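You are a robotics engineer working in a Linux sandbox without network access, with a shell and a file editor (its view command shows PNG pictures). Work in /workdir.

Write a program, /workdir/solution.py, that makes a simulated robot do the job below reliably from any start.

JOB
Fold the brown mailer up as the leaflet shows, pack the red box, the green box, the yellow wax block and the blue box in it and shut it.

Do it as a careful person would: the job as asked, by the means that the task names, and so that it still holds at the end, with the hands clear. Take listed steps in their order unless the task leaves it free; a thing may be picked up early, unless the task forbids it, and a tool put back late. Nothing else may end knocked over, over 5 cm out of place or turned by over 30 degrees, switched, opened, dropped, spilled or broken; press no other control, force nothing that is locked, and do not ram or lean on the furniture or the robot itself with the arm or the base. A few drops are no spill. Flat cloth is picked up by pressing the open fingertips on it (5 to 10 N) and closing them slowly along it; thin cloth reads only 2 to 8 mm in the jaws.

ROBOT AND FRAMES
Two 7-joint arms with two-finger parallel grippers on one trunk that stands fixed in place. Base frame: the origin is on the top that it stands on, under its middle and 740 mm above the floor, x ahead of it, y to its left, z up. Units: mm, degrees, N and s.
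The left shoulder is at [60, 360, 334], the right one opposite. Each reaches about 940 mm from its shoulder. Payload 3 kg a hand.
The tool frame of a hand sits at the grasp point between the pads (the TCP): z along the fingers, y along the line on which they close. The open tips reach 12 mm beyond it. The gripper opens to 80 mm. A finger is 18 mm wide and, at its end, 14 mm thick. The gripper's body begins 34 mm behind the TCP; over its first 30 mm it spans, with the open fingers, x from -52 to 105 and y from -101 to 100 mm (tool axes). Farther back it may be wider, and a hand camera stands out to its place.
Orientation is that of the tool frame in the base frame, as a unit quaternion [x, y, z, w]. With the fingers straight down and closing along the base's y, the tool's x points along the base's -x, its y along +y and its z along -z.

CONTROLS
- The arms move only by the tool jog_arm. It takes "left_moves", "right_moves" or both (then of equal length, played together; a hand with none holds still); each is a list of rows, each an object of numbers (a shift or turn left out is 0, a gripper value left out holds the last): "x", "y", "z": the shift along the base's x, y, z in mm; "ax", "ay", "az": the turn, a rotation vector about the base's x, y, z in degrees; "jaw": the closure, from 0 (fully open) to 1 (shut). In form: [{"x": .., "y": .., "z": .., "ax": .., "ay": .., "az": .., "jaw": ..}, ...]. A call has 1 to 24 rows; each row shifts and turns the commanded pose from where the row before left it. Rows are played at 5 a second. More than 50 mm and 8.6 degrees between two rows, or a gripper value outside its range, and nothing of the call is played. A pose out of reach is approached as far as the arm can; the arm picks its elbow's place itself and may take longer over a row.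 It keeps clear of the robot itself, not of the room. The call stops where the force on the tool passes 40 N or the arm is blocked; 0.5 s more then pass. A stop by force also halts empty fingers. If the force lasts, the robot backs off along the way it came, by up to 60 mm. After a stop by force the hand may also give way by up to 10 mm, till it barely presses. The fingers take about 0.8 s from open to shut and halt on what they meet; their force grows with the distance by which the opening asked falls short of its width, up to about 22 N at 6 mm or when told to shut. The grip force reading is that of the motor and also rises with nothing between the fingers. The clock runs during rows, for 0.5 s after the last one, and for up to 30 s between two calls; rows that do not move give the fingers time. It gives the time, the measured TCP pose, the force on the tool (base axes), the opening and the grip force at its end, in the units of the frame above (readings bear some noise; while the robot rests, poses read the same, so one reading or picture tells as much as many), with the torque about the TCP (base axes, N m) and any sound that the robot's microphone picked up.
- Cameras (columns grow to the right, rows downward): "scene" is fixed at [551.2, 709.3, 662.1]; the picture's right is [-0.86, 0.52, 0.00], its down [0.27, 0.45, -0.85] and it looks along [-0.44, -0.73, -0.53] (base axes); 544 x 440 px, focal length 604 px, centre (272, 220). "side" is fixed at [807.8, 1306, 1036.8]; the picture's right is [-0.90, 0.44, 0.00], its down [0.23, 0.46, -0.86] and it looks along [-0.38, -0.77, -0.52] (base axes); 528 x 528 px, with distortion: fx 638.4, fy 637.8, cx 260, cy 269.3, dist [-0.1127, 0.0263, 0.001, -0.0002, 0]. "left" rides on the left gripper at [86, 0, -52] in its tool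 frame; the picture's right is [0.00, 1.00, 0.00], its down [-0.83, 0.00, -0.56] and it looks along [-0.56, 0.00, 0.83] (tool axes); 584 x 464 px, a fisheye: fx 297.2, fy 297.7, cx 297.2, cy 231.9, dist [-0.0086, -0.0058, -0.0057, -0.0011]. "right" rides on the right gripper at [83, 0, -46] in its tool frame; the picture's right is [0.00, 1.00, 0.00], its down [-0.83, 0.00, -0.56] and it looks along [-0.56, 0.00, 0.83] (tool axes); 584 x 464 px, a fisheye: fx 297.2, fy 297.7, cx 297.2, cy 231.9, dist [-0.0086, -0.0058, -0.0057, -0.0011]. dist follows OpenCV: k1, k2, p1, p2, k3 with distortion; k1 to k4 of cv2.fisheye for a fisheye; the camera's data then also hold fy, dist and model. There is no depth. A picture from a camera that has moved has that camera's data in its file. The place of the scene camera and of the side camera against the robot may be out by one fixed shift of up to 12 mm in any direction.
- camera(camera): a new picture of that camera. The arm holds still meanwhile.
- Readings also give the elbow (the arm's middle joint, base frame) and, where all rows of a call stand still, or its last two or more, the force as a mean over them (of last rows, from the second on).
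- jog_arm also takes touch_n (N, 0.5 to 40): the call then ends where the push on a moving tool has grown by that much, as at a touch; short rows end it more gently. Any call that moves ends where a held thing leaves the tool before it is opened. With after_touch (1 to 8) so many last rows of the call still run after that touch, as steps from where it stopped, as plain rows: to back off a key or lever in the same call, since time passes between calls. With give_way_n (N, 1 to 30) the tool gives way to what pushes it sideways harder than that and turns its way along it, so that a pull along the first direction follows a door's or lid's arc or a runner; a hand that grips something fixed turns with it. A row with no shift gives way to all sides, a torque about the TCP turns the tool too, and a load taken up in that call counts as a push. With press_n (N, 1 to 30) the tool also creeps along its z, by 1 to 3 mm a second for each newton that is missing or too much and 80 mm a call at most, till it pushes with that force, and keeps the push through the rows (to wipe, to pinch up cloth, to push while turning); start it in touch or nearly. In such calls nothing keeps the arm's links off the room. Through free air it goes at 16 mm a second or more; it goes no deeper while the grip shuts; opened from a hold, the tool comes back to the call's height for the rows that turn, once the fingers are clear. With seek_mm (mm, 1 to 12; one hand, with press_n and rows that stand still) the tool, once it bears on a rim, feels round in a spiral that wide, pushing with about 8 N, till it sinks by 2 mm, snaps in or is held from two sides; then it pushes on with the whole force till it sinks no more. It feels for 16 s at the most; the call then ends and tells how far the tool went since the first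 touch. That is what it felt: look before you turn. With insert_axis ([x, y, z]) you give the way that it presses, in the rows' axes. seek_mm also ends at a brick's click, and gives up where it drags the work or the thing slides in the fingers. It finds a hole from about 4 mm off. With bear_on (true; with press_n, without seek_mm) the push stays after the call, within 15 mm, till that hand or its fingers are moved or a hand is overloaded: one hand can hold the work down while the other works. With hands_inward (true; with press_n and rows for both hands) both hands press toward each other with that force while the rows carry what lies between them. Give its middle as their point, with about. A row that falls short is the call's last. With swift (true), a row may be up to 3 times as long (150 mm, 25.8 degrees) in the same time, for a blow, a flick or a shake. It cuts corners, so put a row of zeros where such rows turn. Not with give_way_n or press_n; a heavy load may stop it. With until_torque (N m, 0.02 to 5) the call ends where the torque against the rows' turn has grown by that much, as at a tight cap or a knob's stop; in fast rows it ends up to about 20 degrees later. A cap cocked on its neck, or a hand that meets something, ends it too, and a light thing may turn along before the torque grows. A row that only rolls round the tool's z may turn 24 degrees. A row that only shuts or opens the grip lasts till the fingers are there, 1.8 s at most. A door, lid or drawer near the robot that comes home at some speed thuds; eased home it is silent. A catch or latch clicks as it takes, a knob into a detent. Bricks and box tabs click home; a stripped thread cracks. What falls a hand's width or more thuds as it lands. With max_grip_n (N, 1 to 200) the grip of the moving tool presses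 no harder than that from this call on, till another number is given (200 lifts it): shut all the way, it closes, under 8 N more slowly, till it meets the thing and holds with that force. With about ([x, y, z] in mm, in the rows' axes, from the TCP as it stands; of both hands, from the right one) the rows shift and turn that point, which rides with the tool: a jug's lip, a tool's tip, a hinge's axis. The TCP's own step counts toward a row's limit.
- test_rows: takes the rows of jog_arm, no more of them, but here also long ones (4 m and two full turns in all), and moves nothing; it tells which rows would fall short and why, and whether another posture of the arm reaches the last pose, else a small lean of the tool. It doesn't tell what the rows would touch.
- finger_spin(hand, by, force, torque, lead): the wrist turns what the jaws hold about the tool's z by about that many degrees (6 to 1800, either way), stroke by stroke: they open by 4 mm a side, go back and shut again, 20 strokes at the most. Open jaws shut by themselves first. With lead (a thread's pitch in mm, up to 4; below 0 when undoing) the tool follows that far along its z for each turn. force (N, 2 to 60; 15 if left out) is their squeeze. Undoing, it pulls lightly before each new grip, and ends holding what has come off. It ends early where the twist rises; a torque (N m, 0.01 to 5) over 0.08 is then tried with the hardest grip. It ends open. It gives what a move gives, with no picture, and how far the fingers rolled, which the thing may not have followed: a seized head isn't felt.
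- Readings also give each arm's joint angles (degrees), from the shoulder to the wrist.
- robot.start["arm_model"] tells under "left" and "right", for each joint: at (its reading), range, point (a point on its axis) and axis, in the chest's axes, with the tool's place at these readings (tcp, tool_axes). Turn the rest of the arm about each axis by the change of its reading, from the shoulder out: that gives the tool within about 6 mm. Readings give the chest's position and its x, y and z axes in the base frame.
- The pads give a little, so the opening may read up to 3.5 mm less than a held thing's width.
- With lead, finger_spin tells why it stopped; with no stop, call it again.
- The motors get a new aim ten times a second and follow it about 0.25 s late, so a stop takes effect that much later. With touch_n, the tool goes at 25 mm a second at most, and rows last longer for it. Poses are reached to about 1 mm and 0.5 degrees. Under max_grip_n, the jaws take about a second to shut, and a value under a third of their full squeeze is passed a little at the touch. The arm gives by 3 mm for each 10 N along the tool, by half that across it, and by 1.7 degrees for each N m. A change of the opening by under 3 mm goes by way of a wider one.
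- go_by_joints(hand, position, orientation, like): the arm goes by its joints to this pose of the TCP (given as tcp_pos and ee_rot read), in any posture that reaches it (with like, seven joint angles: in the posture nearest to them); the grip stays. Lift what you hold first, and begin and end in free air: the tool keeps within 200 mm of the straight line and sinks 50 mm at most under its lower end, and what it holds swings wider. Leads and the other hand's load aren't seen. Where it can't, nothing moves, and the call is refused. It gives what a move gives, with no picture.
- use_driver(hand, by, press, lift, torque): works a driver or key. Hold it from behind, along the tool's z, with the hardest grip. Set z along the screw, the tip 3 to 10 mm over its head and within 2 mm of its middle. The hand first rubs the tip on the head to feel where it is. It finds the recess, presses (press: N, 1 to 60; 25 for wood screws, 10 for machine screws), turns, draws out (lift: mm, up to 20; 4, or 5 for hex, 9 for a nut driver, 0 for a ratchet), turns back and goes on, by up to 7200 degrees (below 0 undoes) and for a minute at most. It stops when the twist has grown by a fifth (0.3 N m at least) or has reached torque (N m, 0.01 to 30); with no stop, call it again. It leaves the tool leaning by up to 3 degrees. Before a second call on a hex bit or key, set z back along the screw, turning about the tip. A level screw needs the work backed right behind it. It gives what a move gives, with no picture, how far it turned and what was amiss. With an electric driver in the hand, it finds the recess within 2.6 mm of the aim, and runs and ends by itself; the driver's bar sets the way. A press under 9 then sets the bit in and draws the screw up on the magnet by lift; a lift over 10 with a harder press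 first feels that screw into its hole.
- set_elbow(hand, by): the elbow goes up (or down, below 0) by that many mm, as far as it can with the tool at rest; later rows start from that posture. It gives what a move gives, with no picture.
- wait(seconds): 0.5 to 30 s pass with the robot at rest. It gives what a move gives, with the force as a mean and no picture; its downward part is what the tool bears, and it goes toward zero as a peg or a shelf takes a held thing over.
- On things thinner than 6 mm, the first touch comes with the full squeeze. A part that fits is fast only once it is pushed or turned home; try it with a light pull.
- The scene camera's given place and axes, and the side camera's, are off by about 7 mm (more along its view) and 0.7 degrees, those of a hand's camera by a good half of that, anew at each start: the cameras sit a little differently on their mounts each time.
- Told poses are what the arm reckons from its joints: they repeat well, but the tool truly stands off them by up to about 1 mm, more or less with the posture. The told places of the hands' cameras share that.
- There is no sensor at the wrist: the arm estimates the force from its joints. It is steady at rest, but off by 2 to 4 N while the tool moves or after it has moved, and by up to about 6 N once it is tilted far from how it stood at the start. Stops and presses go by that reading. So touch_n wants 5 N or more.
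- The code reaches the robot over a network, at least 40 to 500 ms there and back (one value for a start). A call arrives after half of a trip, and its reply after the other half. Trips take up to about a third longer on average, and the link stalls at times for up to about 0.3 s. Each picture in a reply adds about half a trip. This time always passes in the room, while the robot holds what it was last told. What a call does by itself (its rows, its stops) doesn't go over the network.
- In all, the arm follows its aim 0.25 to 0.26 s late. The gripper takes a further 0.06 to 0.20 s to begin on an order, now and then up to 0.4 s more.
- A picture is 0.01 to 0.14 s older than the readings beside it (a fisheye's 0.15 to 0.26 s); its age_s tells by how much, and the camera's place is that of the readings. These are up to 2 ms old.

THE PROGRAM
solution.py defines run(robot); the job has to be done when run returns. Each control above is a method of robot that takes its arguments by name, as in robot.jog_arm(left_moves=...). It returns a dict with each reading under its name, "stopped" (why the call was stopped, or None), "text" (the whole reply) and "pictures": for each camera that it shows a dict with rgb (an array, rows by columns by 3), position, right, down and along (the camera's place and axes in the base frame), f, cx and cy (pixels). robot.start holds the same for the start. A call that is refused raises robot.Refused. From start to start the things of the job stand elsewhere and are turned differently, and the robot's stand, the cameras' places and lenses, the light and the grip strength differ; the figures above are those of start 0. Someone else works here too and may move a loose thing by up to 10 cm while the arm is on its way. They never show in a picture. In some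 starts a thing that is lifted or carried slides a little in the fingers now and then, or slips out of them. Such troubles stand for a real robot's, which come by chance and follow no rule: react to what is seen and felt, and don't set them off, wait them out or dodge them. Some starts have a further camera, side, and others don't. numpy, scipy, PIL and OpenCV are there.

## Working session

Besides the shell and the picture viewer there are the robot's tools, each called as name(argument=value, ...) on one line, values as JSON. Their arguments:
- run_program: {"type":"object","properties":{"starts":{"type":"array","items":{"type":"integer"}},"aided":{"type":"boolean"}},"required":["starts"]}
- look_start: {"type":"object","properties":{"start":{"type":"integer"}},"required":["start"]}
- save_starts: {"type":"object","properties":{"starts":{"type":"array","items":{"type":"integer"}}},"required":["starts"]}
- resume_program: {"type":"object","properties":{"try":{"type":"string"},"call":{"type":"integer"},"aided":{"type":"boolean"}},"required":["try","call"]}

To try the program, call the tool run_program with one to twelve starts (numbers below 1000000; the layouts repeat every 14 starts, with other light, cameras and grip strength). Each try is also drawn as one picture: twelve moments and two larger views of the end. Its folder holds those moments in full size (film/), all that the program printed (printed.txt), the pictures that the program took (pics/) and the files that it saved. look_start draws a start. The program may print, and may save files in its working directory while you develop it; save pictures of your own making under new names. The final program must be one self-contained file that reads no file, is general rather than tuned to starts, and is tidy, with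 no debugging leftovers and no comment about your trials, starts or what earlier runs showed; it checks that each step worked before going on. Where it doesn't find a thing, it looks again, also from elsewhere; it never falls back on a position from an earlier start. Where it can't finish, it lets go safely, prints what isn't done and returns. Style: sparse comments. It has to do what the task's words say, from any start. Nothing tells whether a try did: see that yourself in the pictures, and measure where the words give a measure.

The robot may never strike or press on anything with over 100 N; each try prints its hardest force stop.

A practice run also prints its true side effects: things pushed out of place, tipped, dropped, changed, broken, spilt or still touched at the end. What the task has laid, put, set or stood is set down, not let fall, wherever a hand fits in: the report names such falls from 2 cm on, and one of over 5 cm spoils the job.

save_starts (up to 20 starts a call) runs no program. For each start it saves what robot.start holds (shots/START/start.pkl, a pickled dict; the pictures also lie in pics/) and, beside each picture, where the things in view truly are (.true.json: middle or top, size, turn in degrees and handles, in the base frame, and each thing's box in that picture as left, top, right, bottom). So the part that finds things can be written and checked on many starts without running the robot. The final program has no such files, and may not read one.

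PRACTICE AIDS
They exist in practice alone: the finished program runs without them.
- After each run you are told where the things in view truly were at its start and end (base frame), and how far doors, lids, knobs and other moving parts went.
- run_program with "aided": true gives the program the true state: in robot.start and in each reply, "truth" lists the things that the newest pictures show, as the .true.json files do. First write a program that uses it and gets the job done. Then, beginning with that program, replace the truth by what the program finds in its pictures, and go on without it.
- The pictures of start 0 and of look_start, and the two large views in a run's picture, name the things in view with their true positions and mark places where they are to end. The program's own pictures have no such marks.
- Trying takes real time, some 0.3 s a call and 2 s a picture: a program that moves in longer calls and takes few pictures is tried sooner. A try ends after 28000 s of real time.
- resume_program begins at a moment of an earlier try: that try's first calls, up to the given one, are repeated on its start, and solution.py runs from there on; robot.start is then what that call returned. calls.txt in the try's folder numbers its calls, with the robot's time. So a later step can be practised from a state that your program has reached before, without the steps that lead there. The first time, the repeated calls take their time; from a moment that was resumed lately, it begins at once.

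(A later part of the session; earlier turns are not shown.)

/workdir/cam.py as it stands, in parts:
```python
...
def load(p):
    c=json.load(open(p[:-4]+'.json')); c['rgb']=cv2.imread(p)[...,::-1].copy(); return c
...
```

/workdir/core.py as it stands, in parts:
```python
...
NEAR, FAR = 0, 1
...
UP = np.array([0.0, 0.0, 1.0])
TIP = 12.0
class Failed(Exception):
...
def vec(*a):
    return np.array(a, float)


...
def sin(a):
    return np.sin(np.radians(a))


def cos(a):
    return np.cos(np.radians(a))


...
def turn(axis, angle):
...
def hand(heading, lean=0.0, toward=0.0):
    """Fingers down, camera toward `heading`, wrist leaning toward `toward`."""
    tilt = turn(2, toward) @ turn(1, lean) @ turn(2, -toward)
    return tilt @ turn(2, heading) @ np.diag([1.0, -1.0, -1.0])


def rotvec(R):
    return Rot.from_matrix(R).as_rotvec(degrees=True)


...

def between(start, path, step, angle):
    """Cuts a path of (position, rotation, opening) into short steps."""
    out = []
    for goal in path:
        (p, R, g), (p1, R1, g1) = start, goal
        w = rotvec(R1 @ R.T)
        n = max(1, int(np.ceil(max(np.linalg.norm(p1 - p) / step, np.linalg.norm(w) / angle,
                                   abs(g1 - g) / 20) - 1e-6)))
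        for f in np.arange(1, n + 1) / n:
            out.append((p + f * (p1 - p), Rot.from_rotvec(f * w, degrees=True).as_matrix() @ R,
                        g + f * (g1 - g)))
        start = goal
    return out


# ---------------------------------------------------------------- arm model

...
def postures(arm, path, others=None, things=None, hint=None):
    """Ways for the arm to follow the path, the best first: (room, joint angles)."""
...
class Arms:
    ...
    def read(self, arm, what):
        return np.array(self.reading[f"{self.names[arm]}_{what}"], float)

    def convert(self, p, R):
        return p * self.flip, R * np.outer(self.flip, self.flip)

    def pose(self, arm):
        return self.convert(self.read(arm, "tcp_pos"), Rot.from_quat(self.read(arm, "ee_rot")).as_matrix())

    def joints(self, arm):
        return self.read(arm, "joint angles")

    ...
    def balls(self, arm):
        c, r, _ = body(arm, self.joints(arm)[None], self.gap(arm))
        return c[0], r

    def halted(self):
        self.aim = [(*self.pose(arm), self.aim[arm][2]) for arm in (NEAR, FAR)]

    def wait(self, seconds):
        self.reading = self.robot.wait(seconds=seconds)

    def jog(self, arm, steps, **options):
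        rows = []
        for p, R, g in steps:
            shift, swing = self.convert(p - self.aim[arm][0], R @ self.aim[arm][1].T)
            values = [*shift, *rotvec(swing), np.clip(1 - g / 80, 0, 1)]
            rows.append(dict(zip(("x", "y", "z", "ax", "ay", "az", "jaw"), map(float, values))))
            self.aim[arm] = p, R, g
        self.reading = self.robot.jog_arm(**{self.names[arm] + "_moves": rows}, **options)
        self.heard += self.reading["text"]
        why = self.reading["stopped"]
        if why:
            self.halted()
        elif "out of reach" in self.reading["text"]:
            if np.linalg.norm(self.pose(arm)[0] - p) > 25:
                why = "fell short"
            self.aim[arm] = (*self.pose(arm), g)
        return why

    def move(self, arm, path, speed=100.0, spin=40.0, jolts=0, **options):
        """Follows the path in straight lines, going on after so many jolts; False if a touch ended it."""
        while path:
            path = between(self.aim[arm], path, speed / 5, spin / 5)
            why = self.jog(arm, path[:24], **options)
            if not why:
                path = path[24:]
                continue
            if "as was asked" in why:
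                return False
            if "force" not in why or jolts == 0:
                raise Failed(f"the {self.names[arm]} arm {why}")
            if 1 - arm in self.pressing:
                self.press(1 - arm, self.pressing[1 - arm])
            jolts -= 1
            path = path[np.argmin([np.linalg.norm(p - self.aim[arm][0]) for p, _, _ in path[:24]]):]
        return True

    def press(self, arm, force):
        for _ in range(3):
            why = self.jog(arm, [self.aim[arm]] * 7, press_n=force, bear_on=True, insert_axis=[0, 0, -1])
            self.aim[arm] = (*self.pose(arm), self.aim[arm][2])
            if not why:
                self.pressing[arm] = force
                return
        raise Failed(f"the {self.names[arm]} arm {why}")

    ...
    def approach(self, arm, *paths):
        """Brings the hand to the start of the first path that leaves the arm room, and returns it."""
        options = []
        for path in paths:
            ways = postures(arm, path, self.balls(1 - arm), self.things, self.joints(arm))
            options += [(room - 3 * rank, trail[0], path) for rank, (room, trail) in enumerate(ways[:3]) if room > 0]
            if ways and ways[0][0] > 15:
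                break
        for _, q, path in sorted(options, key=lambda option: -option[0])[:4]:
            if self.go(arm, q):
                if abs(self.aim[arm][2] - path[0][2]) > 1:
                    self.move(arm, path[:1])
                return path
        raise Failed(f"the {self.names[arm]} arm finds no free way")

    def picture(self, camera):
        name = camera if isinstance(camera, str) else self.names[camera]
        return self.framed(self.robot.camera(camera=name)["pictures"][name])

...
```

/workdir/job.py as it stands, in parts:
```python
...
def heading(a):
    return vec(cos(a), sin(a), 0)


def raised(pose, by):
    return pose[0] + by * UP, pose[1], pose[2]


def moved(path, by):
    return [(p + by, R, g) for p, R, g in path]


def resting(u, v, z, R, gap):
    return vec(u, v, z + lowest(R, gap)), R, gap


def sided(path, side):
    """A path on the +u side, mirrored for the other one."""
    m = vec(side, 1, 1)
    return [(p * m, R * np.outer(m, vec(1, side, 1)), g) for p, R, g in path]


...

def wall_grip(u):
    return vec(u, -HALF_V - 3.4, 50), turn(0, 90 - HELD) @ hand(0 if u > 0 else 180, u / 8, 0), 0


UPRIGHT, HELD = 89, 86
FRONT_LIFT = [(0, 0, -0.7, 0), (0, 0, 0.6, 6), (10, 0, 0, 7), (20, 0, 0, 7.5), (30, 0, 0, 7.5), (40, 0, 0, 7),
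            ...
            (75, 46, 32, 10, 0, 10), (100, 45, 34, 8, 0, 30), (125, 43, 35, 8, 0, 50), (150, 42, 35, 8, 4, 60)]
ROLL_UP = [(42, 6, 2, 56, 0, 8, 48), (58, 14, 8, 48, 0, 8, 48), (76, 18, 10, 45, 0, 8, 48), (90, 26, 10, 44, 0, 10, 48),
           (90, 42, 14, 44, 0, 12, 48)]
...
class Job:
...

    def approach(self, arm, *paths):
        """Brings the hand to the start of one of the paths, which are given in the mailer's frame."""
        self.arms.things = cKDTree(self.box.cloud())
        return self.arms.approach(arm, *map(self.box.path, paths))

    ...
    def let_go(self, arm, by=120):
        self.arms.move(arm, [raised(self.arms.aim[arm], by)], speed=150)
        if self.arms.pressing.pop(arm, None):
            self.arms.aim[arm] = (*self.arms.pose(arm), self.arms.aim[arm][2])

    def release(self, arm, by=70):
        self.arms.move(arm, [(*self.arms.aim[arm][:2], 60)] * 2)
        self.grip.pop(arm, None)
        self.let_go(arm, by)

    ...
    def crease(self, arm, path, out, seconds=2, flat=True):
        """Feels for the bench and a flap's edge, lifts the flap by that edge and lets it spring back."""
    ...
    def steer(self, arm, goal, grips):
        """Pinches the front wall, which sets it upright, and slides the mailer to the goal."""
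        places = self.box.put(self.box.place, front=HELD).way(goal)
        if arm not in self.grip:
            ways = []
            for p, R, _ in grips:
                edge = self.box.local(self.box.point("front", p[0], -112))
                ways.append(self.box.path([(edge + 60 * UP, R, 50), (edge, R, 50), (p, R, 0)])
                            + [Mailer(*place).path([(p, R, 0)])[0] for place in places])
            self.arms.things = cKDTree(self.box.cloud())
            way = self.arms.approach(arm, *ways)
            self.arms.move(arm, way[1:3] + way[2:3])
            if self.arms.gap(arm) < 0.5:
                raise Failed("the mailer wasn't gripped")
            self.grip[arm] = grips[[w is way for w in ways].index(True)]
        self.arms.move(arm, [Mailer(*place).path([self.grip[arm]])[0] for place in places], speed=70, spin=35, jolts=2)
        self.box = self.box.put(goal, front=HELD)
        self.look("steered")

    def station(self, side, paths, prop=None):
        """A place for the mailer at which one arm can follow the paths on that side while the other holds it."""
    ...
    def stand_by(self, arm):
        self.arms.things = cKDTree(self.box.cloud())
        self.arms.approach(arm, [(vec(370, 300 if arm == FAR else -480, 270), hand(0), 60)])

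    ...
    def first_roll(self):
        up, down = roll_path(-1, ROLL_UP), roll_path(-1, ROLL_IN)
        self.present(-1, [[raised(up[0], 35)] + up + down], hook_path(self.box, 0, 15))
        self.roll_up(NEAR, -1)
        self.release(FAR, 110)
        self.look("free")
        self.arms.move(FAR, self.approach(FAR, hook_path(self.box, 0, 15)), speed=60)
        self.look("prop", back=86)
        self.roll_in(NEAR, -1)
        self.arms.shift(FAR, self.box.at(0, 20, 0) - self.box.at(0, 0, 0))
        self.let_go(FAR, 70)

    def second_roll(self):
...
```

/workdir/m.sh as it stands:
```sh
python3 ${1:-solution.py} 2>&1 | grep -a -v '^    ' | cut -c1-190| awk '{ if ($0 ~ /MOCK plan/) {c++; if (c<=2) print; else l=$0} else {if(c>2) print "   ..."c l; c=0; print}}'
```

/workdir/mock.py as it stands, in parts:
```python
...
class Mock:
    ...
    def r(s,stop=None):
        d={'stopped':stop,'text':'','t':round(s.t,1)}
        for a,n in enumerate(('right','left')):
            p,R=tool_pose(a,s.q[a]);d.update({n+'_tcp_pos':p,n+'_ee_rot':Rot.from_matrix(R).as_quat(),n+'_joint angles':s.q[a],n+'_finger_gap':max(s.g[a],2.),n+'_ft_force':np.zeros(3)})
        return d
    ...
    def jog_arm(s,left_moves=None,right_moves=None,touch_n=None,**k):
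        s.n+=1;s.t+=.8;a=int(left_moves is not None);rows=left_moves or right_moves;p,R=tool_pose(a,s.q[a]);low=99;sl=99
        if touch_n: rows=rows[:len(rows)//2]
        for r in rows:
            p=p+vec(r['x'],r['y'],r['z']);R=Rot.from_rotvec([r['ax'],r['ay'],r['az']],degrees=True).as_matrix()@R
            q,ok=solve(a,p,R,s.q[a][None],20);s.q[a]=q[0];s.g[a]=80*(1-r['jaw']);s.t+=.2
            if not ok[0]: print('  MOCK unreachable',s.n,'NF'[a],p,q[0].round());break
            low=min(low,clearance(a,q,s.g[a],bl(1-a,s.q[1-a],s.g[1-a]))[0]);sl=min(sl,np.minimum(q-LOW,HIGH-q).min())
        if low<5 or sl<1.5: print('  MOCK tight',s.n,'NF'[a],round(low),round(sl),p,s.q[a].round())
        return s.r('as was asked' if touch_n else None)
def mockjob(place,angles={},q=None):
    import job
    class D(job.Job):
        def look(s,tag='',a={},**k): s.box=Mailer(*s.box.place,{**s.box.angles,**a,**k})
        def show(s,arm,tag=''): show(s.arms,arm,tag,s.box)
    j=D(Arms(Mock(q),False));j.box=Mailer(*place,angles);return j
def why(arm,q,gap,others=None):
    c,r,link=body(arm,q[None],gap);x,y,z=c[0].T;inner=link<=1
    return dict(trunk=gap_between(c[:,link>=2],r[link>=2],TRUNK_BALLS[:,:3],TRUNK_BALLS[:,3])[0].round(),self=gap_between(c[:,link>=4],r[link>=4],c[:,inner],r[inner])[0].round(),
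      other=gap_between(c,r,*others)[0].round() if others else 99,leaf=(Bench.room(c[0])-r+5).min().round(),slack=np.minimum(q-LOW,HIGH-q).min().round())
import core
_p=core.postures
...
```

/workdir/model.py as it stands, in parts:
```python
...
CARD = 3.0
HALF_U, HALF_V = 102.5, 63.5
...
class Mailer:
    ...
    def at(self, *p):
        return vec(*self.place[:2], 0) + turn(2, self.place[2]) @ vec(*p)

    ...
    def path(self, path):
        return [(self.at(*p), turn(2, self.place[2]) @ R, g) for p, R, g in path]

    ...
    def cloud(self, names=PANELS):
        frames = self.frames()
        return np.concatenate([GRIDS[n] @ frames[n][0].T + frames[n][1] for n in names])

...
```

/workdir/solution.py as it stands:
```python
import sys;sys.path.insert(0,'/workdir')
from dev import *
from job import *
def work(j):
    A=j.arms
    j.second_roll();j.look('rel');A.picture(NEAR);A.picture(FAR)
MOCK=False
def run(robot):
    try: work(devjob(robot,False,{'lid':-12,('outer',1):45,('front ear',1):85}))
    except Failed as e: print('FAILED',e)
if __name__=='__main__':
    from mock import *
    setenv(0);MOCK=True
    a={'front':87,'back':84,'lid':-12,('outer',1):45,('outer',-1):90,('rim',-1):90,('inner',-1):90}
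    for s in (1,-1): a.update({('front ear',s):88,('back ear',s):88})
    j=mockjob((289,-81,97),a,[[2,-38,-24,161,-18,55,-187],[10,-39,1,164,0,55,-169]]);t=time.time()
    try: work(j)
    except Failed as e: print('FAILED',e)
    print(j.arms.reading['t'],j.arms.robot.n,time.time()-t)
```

resume_program(try="053_start0", call=251, aided=true)

```text
start 0: the program ran to its end; ended at 519 s after 32 calls; force stops 0; side effects: none; picture: runs/054_start0/film.png
truly, at the start (base frame, mm): brown mailer middle [142.0, -195.0, 2.0], turned 87.0 degrees; red box middle [97.0, 179.0, 22.0], turned 89.0 degrees; brown mailer inside top [138.0, -195.0, 3.0], turned 87.0 degrees; green box middle [29.0, 179.0, 22.0], turned 89.0 degrees; yellow wax block middle [229.0, 177.0, 21.0], turned 89.0 degrees; blue box middle [164.0, 178.0, 21.0], turned 89.0 degrees
truly, at the end (base frame, mm): brown mailer middle [288.0, -88.0, 2.0], turned 97.0 degrees; red box middle [97.0, 179.0, 22.0], turned 89.0 degrees; brown mailer inside top [284.0, -89.0, 3.0], turned 97.0 degrees; green box middle [29.0, 179.0, 22.0], turned 89.0 degrees; yellow wax block middle [229.0, 177.0, 21.0], turned 89.0 degrees; blue box middle [164.0, 178.0, 21.0], turned 89.0 degrees; brown mailer right front ear middle [313.0, 18.0, 33.0], turned to 85.0 degrees (shut 90.0, open 0.0); brown mailer right back ear middle [237.0, 11.0, 34.0], turned to 80.5 degrees (shut 90.0, open 0.0); brown mailer right wall top middle [270.0, 67.0, 43.0], turned to 4.1 degrees (shut 90.0, open 0.0); brown mailer right inner wall middle [267.0, 92.0, 66.0], turned to 0.3 degrees (shut 90.0, open 0.0); brown mailer right lid wing middle [186.0, 16.0, 125.0], turned to 0.9 degrees (shut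 90.0, open 0.0); brown mailer right outer wall middle [273.0, 39.0, 21.0], turned to 37.8 degrees (shut 90.0, open 0.0); brown mailer left wall top middle [300.0, -188.0, 65.0], turned to 79.7 degrees (shut 90.0, open 0.0); brown mailer left lid wing middle [211.0, -213.0, 125.0], turned to -1.4 degrees (shut 90.0, open 0.0); brown mailer left inner wall middle [299.0, -184.0, 35.0], turned to 99.5 degrees (shut 90.0, open 0.0); brown mailer left outer wall middle [300.0, -191.0, 33.0], turned to 89.6 degrees (shut 90.0, open 0.0)
truly, parts that move: brown mailer left inner wall turns from 90 (shut) to 0 (open) degrees: 100.8 at the start, 99.5 to 100.8 on the way, 99.5 at the end; brown mailer left outer wall turns from 90 (shut) to 0 (open) degrees: 90.4 at the start, 89.6 to 90.4 on the way, 89.6 at the end; brown mailer left wall top turns from 90 (shut) to 0 (open) degrees: 79.5 at the start, 79.5 to 79.7 on the way, 79.7 at the end; brown mailer right lid wing turns from 90 (shut) to 0 (open) degrees: 0.9 at the start, 0.9 to 0.9 on the way, 0.9 at the end; brown mailer left front ear turns from 90 (shut) to 0 (open) degrees: 90 at the start, 89.5 to 90 on the way, 89.5 at the end; brown mailer left back ear turns from 90 (shut) to 0 (open) degrees: 90 at the start, 89.5 to 90 on the way, 89.5 at the end; brown mailer right inner wall turns from 90 (shut) to 0 (open) degrees: 0.8 at the start, 0.3 to 1 on the way, 0.3 at the end; brown mailer right back ear turns from 90 (shut) to 0 (open) degrees: 80.8 at the start, 80.5 to 80.8 on the way, 80.5 at the end
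#1 start [289. -80.  97.]  front=86 back=84 lid=-12 fe-=90 be-=90 outer-=90 rim-=80 inner-=100
  !posture off 3 [  96.   -2.  -73.  149.   14.   22. -118.] [91.9, -1.4, -68.2, 149.2, 15.2, 22.3, -119.0]
#9 up [288. -80.  97.]  fe+=84 be+=81 outer+=38 rim+=5 fe-=90 be-=90 outer-=90 rim-=80 inner-=100
#9  F t 492.8 [ 99.2  -3.2 107. ] err [-0.3  0.2 -0.8] F [-0.3 -0.2  2.2] q [ -13   13   64  151   -3   30 -119] gap 47.9
#12 in [288. -80.  97.]  fe+=86 be+=81 outer+=38 rim+=5 fe-=90 be-=90 outer-=90 rim-=80 inner-=100
#12  F t 497.5 [92.1 -3.4 43. ] err [ 0.4 -0.2  0.2] F [-0.1 -0.6  1.6] q [  12   27   40  141  -22   37 -103] gap 29.8
#15 rock [287. -86.  96.] z3 tilt1 fe+=92 be+=80 outer+=36 rim+=4 fe-=90 be-=90 outer-=90 rim-=80 inner-=100
#15  F t 500.7 [98.4 -3.7 42.4] err [ 0.6  0.2 -0.4] F [-1.  -1.7  0.8] q [   5   26   42  148  -21   20 -107] gap 2.8
#17 rock [287. -87.  96.] z2 tilt1 fe+=91 be+=80 outer+=37 rim+=4 fe-=90 be-=90 outer-=90 rim-=80 inner-=100
#17  F t 503.0 [98.3 -3.7 43.2] err [ 0.6 -0.9  0.4] F [ 0.  -0.6  3. ] q [  13   28   40  139  -23   42 -103] gap 6.8
#19 rock [288. -88.  96.] z3 tilt1 fe+=90 be+=80 outer+=36 rim+=4 fe-=90 be-=90 outer-=90 rim-=80 inner-=100
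#19  F t 505.4 [100.4  -2.8  42. ] err [ 0.5  0.1 -0.8] F [0.4 0.8 1.2] q [   5   26   42  148  -22   20 -107] gap 2.8
#21 rock [287. -88.  96.] z2 tilt1 fe+=89 be+=80 outer+=37 rim+=4 fe-=90 be-=90 outer-=90 rim-=80 inner-=100
#21  F t 507.9 [99.8 -3.4 43.1] err [ 0.2 -0.4  0.3] F [ 0.  -1.5  2.5] q [  15   29   39  136  -24   46 -102] gap 8.0
#23 rock [289. -88.  97.] z4 tilt1 fe+=90 be+=80 outer+=36 rim+=4 fe-=90 be-=90 outer-=90 rim-=80 inner-=100
#23  F t 510.4 [100.4  -4.   42.4] err [ 0.9  0.1 -0.4] F [ 1.5 -0.7  1.5] q [   5   26   43  148  -22   20 -107] gap 2.8
#25 rock [288. -88.  97.] z2 tilt1 fe+=90 be+=80 outer+=37 rim+=4 fe-=90 be-=90 outer-=90 rim-=80 inner-=100
#25  F t 512.8 [99.2 -4.4 43.5] err [ 0.5 -1.   0.7] F [ 0.5 -1.4  2.5] q [  16   28   38  136  -23   46 -102] gap 8.0
#28 released [288. -88.  97.]  fe+=85 be+=80 rim+=4 fe-=90 be-=90 outer-=90 rim-=80 inner-=100
#30 rel [288. -88.  97.]  fe+=85 be+=80 outer+=38 rim+=4 outer-=90 rim-=80 inner-=100
```

```bash
cd /workdir
python3 - <<'E'
import json
t=json.load(open('shots/0/pics/000_scene.true.json')) if __import__('os').path.exists('shots/0/pics/000_scene.true.json') else None
T=t['things'] if isinstance(t,dict) else t
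for x in T:
    if 'mailer' not in x['name'] or 'inside' in x['name']: print(x)
E
ls shots/0/pics
```

```text
{'name': 'red box', 'centre': [97.0, 179.0, 22.0], 'size': [105.0, 36.0, 20.0], 'yaw': 89.0, 'tilt': 0, 'foot_top_z': [12.0, 32.0], 'box': [318, 305, 378, 363]}
{'name': 'brown mailer inside', 'top': [138.0, -195.0, 3.0], 'size': [162.0, 101.0], 'yaw': 87.0}
{'name': 'green box', 'centre': [29.0, 179.0, 22.0], 'size': [66.0, 34.0, 20.0], 'yaw': 89.0, 'tilt': 0, 'foot_top_z': [12.0, 32.0], 'box': [360, 298, 404, 338]}
{'name': 'yellow wax block', 'centre': [229.0, 177.0, 21.0], 'size': [60.0, 35.0, 18.0], 'yaw': 89.0, 'tilt': 0, 'foot_top_z': [12.0, 30.0], 'box': [252, 344, 293, 387]}
{'name': 'blue box', 'centre': [164.0, 178.0, 21.0], 'size': [52.0, 30.0, 18.0], 'yaw': 89.0, 'tilt': 0, 'foot_top_z': [12.0, 30.0], 'box': [292, 331, 328, 367]}
000_left.json
000_left.png
000_left.true.json
000_right.json
000_right.png
000_right.true.json
000_scene.json
000_scene.png
000_scene.true.json
000_side.json
000_side.png
000_side.true.json
```

```bash
cd /workdir && python3 - <<'E'
s=open('core.py').read()
a=s.index("    def jog(self");b=s.index("    def move(self")
s=s[:a]+'''    def rows(self, arm, steps):
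        rows = []
        for p, R, g in steps:
            shift, swing = self.convert(p - self.aim[arm][0], R @ self.aim[arm][1].T)
            values = [*shift, *rotvec(swing), np.clip(1 - g / 80, 0, 1)]
            rows.append(dict(zip(("x", "y", "z", "ax", "ay", "az", "jaw"), map(float, values))))
            self.aim[arm] = p, R, g
        return rows

    def jog(self, steps, **options):
        moves = {self.names[arm] + "_moves": self.rows(arm, steps[arm]) for arm in steps}
        self.reading = self.robot.jog_arm(**moves, **options)
        self.heard += self.reading["text"]
        why = self.reading["stopped"]
        if why:
            self.halted()
        elif "out of reach" in self.reading["text"]:
            for arm in steps:
                if np.linalg.norm(self.pose(arm)[0] - self.aim[arm][0]) > 25:
                    why = "fell short"
                self.aim[arm] = (*self.pose(arm), self.aim[arm][2])
        return why

    def together(self, paths, speed=40.0, spin=30.0):
        """Both hands follow their paths, point by point in step."""
        steps, last = [], list(self.aim)
        for goals in zip(*paths):
            n = max(len(between(a, [b], speed / 5, spin / 5)) for a, b in zip(last, goals))
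            steps += [[blend(a, b, (k + 1) / n) for a, b in zip(last, goals)] for k in range(n)]
            last = goals
        for k in range(0, len(steps), 24):
            why = self.jog(dict(enumerate(zip(*steps[k:k + 24]))))
            if why:
                raise Failed(f"the arms {why}")

'''+s[b:]
s=s.replace("self.jog(arm, path[:24], **options)","self.jog({arm: path[:24]}, **options)").replace("self.jog(arm, [self.aim[arm]] * 7,","self.jog({arm: [self.aim[arm]] * 7},")
a=s.index("def between(");b=s.index("# ---------------------------------------------------------------- arm model")
s=s[:a]+'''def blend(start, goal, f):
    (p, R, g), (p1, R1, g1) = start, goal
    return p + f * (p1 - p), Rot.from_rotvec(f * rotvec(R1 @ R.T), degrees=True).as_matrix() @ R, g + f * (g1 - g)


def between(start, path, step, angle):
    """Cuts a path of (position, rotation, opening) into short steps."""
    out = []
    for goal in path:
        (p, R, g), (p1, R1, g1) = start, goal
        n = max(1, int(np.ceil(max(np.linalg.norm(p1 - p) / step, np.linalg.norm(rotvec(R1 @ R.T)) / angle,
                                   abs(g1 - g) / 20) - 1e-6)))
        out += [blend(start, goal, (k + 1) / n) for k in range(n)]
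        start = goal
    return out


'''+s[b:]
open('core.py','w').write(s)

s=open('mock.py').read()
s=s.replace("        s.n+=1;s.t+=.8;a=int(left","        if left_moves and right_moves:\n            for l,r in zip(left_moves,right_moves): s.jog_arm(left_moves=[l]);s.jog_arm(right_moves=[r]);s.n-=2;s.t-=1.8\n            s.n+=1;return s.r()\n        s.n+=1;s.t+=.8;a=int(left")
open('mock.py','w').write(s)

s=open('job.py').read()
s=s.replace("ROLL_UP = [(42, 6, 2, 56, 0, 8, 48), (58,","ROLL_UP = [(28, 5, 1, 56, 0, 8, 48), (44, 6, 2, 48, 0, 8, 48), (58,")
s=s.replace("[raised(up[0], 35)]","[raised(up[0], 55)]")
s=s.replace('''def wall_grip(u):''','''def lid_frame(box, slope):
    """The lid's hinge and axes (across, out of its back, along it) when it points `slope` degrees up from the back."""
    back = box.angles["back"]
    return vec(0, HALF_V + 63 * cos(back), CARD / 2 + 63 * sin(back)), turn(0, slope - 90)


def tuck_point(box, slope, bend, along, out=0.0):
    hinge, L = lid_frame(box, slope)
    return hinge + L @ (123.5 * UP + turn(0, bend) @ vec(0, out, along))


def tuck_twist(box, camera):
    """Pinches the tuck flap and starts its crease."""
    slope, bend = box.angles["back"] + box.angles["lid"], box.angles["tuck"]
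    return [(tuck_point(box, slope + more, b, along), turn(0, slope + more + b - 90) @ hand(camera), gap)
            for more, b, along, gap in ((0, bend, 100, 60), (0, bend, 44, 60), (0, bend, 44, 0), (0, bend, 44, 0),
                                        (2, 28, 44, 0), (4, 55, 44, 0), (2, 28, 44, 0), (2, 28, 44, 60),
                                        (2, 28, 95, 60))]


def tuck_push(box, camera):
    """The underside of the hand pushes the tuck flap's edge toward the lid's hinge."""
    slope, bend, path = box.angles["back"] + box.angles["lid"], box.angles["tuck"], []
    for b, above in [(bend, 30), (bend, 4)] + [(b, 0) for b in np.linspace(bend, TUCKED, 6)[1:]]:
        H = hand(camera, max(slope + 0.3 * b - 93, slope + b - 176), -90)
        path.append((tuck_point(box, slope, b, 57, CARD / 2) + above * UP - H @ vec(0, -58 * cos(camera), -PALM), H, 0))
    return path


def wing_path(box, side):
    """Twists a wing in, goes on pushing it with the rear finger and carries the lid down by it."""
    start, path = box.angles["back"] + box.angles["lid"], []
    for bend, twist, gap, level, down in WING:
        hinge, L = lid_frame(box, start + down * (WINGS_IN - start))
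        H = turn(0, level * -10 + (1 - level) * (start - 90)) @ hand(-twist, 25 - 3 * level, -twist)
        corner = hinge + L @ (vec(92, 0, 86) + 33 * heading(-bend) + CARD / 2 * heading(90 - bend) * (gap > 0))
        path.append((corner - 5 * (down > 0) * UP - H @ vec(-9, -gap / 2, TIP), H, gap))
    p, H, _ = path[0]
    return sided([(p - 60 * H[:, 2], H, 50), (p, H, 50)] + path, side)


def tuck_in(box, camera):
    """Two fingertips on the tuck flap lead it down behind the front wall."""
    slope, bend, H = box.angles["back"] + box.angles["lid"], box.angles["tuck"], hand(camera, 14, -90)
    rows = [(slope, bend, 50), (slope, bend, 8), ((slope + 148) / 2, (bend + 100) / 2, 0), (149, 103, 0), (156, 103, 0),
            (163, 101, 0)]
    return [(tuck_point(box, s, b, 35, CARD / 2) + above * UP - H @ vec(9 * sin(camera), 0, TIP), H, 70)
            for s, b, above in rows]


def wall_grip(u):''')
s=s.replace("UPRIGHT, HELD = 89, 86","""UPRIGHT, HELD, TUCKED, WINGS_IN, PALM = 89, 86, 106, 149, 33
WING = [(0, 0, 0, 0, 0), (0, 0, 0, 0, 0), (20, 20, 0, 0, 0), (40, 40, 0, 0, 0), (60, 60, 0, 0, 0), (66, 50, 15, 0.2, 0),
        (78, 28, 35, 0.6, 0), (98, 0, 45, 1, 0)] + [(98, 0, 45, 1, f) for f in (0.01, 0.2, 0.4, 0.6, 0.8, 1)]
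GOODS = {"red box": (105, 36, 20), "green box": (66, 34, 20), "yellow wax block": (60, 35, 18), "blue box": (52, 30, 18)}
SLOTS = {"red box": (-43, -43), "green box": (-1, -27), "yellow wax block": (14, 10), "blue box": (47, 47)}""")
s+='''
    def turn_round(self):
        self.stand_by(NEAR)
        grips = [(vec(0, -HALF_V - 3.4, 46), hand(a, 90 - HELD, -90), 0) for a in (0, 180)]
        self.steer(FAR, vec(280, -40, 270), [(p + vec(u, 0, 0), R, g) for p, R, g in grips for u in (-25,)])
        self.release(FAR)
        self.stand_by(FAR)

    def pack(self, name):
        (length, width, height), (first, last) = GOODS[name], SLOTS[name]
        top, yaw = self.find(name)
        self.arms.things = cKDTree(self.box.cloud())
        picks = [[(top + z * UP, hand(yaw + a), width + 18) for z in (90, 4)] for a in (180, 0)]
        path = self.arms.approach(NEAR, *picks)
        self.arms.move(NEAR, path, speed=120)
        self.arms.shift(NEAR, 0 * UP, 0, max_grip_n=15)
        self.arms.shift(NEAR, 90 * UP)
        self.show(NEAR, name)
        path = self.approach(NEAR, [(vec(first, 3, z), hand(-90), 0) for z in (105, 42)])
        self.arms.move(NEAR, path, speed=70)
        self.arms.shift(NEAR, -14 * UP, speed=7, jolts=1, touch_n=6)
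        self.show(NEAR, name);self.arms.picture(NEAR)
        self.arms.shift(NEAR, 2 * UP)
        self.arms.shift(NEAR, self.box.at(last, 0, 0) - self.box.at(first, 0, 0), speed=25)
        self.arms.shift(NEAR, 0 * UP, width + 5, max_grip_n=200)
        self.arms.shift(NEAR, 80 * UP)
        self.look(name)

    def bend_tuck(self):
        path = self.approach(NEAR, *(tuck_twist(self.box, camera) for camera in (0, 180)))
        self.arms.move(NEAR, path[1:6], speed=60, spin=25)
        self.arms.wait(3)
        self.look("twisted");self.show(NEAR)
        self.arms.move(NEAR, path[6:], speed=80)
        self.look("rest", tuck=27)
        path = self.approach(NEAR, *(tuck_push(self.box, camera) for camera in (0, 180)))
        self.arms.move(NEAR, path[1:], speed=30, jolts=1)
        self.arms.wait(6)
        self.look("pushed");self.show(NEAR)
        self.arms.move(NEAR, path[-2:0:-1], speed=60)
        self.look("rest", tuck=60)

    def wings_in(self):
        paths = [self.approach(arm, wing_path(self.box, side)) for arm, side in ((NEAR, 1), (FAR, -1))]
        for a, b in ((1, 4), (4, 7), (7, 10), (10, 13), (13, 14), (14, 16)):
            self.arms.together([path[a:b] for path in paths])
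            self.look(f"wings {b}");self.show(NEAR);self.show(FAR)
        self.arms.together([moved(path[-1:], 25 * path[-1][1][:, 0] + 20 * UP) + moved(path[-1:], 25 * path[-1][1][:, 0] + 110 * UP)
                            for path in paths], speed=100)
        self.look("rest", {("wing", 1): 90, ("wing", -1): 90}, lid=60)

    def shut(self):
        backstops = [[(vec(0, v, z), hand(camera, 20, 90), 70) for v, z in ((125, 140), (92, 55), (81, 55))]
                     for camera in (90, -90)]
        self.stand_by(NEAR)
        back = self.approach(FAR, *backstops)
        self.arms.move(FAR, back)
        path = self.approach(NEAR, *(tuck_in(self.box, camera) for camera in (-90, 90)))
        for k in range(2, 6):
            self.arms.move(NEAR, path[k - (k == 2):k + 1], speed=30, jolts=1)
            self.look(f"tuck {k}");self.show(NEAR)
        self.arms.move(FAR, back[1::-1])
        self.arms.move(NEAR, moved(path[-1:], self.box.at(0, -12, 5) - self.box.at(0, 0, 0)))
        self.let_go(NEAR, 70)
        self.look("rest", lid=78, tuck=95)
        press = self.box.path([resting(0, -35, 66, turn(2, -self.box.place[2]) @ path[-1][1], 70)])[0]
        self.arms.move(NEAR, [raised(press, 65), raised(press, 8)], speed=40)
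        self.arms.move(NEAR, [raised(press, -5)], speed=7, jolts=1, touch_n=12)
        self.arms.wait(5)
        self.look("pressed");self.show(NEAR)
        self.let_go(NEAR)
        self.arms.wait(3)
        self.look("shut", lid=95, tuck=88)
'''
open('job.py','w').write(s)
s=open('dev.py').read()
s=s.replace("        def show(s,arm,tag=''): show(s.arms,arm,tag,s.box)\n    import os","""        def show(s,arm,tag=''): show(s.arms,arm,tag,s.box)
        seen={}
        def find(s,name):
            T=s.arms.robot.truth;T=T['things'] if isinstance(T,dict) else T
            s.seen.update({t['name']:t for t in T});t=s.seen[name]
            return vec(*t['centre'][:2],t['foot_top_z'][1])*s.arms.flip,(t['yaw']*s.arms.flip[1])%180
    import os""")
open('dev.py','w').write(s)
s=open('mock.py').read()
s=s.replace("    j=D(Arms(Mock(q)","        def find(s,name): return vec(*{'r':(97,179,32),'g':(29,179,32),'y':(229,177,30),'b':(164,178,30)}[name[0]]),89\n    j=D(Arms(Mock(q)")
open('mock.py','w').write(s)
s=open('solution.py').read()
s=s.replace("    j.second_roll();j.look('rel');A.picture(NEAR);A.picture(FAR)","    j.second_roll();j.turn_round()\n    for n in GOODS: j.pack(n)\n    j.bend_tuck();j.wings_in();j.shut()")
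open('solution.py','w').write(s)
E
export OMP_NUM_THREADS=1; python3 solution.py 2>&1 | cut -c1-190 | tail -n +12
```

```text
  MOCK plan N [ 370. -480.  270.] room 30 [   2  -38  -24  161  -18   55 -187] [   2  -38  -24  161  -18   55 -187] 2 {}
  MOCK plan F [213. -15.  46.] room -37 [ 79  23 -22 126  21  36 -42] [128  28 -47 150  57  19 119] 19 {'trunk': (1, 17), 'slack': (0, 18)}
  MOCK plan F [213. -15.  46.] room -37 [  45   21   11  127   -1   34 -207] [112  21 -34 152  39  12 -48] 19 {'trunk': (0, 17), 'slack': (2, 0)}
FAILED the left arm finds no free way
49.0 22 2.443432092666626
```

```bash
cd /workdir && python3 - <<'E'
s=open('core.py').read()
s=s.replace("def approach(self, arm, *paths):","def approach(self, arm, *paths, carrying=False):").replace("postures(arm, path, self.balls(1 - arm), self.things, self.joints(arm))","postures(arm, path, self.balls(1 - arm), None if carrying else self.things, self.joints(arm))")
open('core.py','w').write(s)
s=open('job.py').read()
s=s.replace("way = self.arms.approach(arm, *ways)","way = self.arms.approach(arm, *ways, carrying=True)")
open('job.py','w').write(s)
E
export OMP_NUM_THREADS=1; python3 solution.py 2>&1 | cut -c1-190 | tail -n +12
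```

```text
  MOCK plan N [ 370. -480.  270.] room 30 [   2  -38  -24  161  -18   55 -187] [   2  -38  -24  161  -18   55 -187] 2 {}
  MOCK plan F [213. -15.  46.] room 0 [ 79  23 -22 126  21  36 -42] [128  28 -47 150  57  19 119] 19 {'trunk': (1, 17), 'slack': (0, 18)}
  MOCK plan F [213. -15.  46.] room 16 [  20   26   36  126  -19   36 -194] [ 96  18 -22 154  17   9 -32] 19 {'trunk': (16, 17)}
  MOCK plan F [370. 300. 270.] room 30 [  10  -39    1  164    0   55 -169] [  10  -39    1  164    0   55 -169] 2 {}
  MOCK route 2 0.0 [35. 35.]
  MOCK plan N [ 97. 179.  36.] room -4 [ 87  18  -1 129   1  32  -3] [ 87  30  -1 128   1  22  -4] 5 {'trunk': (11, 0), 'other': (8, 0), 'leaf': (-4, 4)}
  MOCK plan N [ 97. 179.  36.] room -22 [  85   18    1  129    0   32 -183] [  85   30    1  128   -1   22 -182] 5 {'trunk': (-22, 3), 'other': (7, 0), 'leaf': (-4, 4)}
FAILED the right arm finds no free way
73.0 31 2.6812126636505127
```

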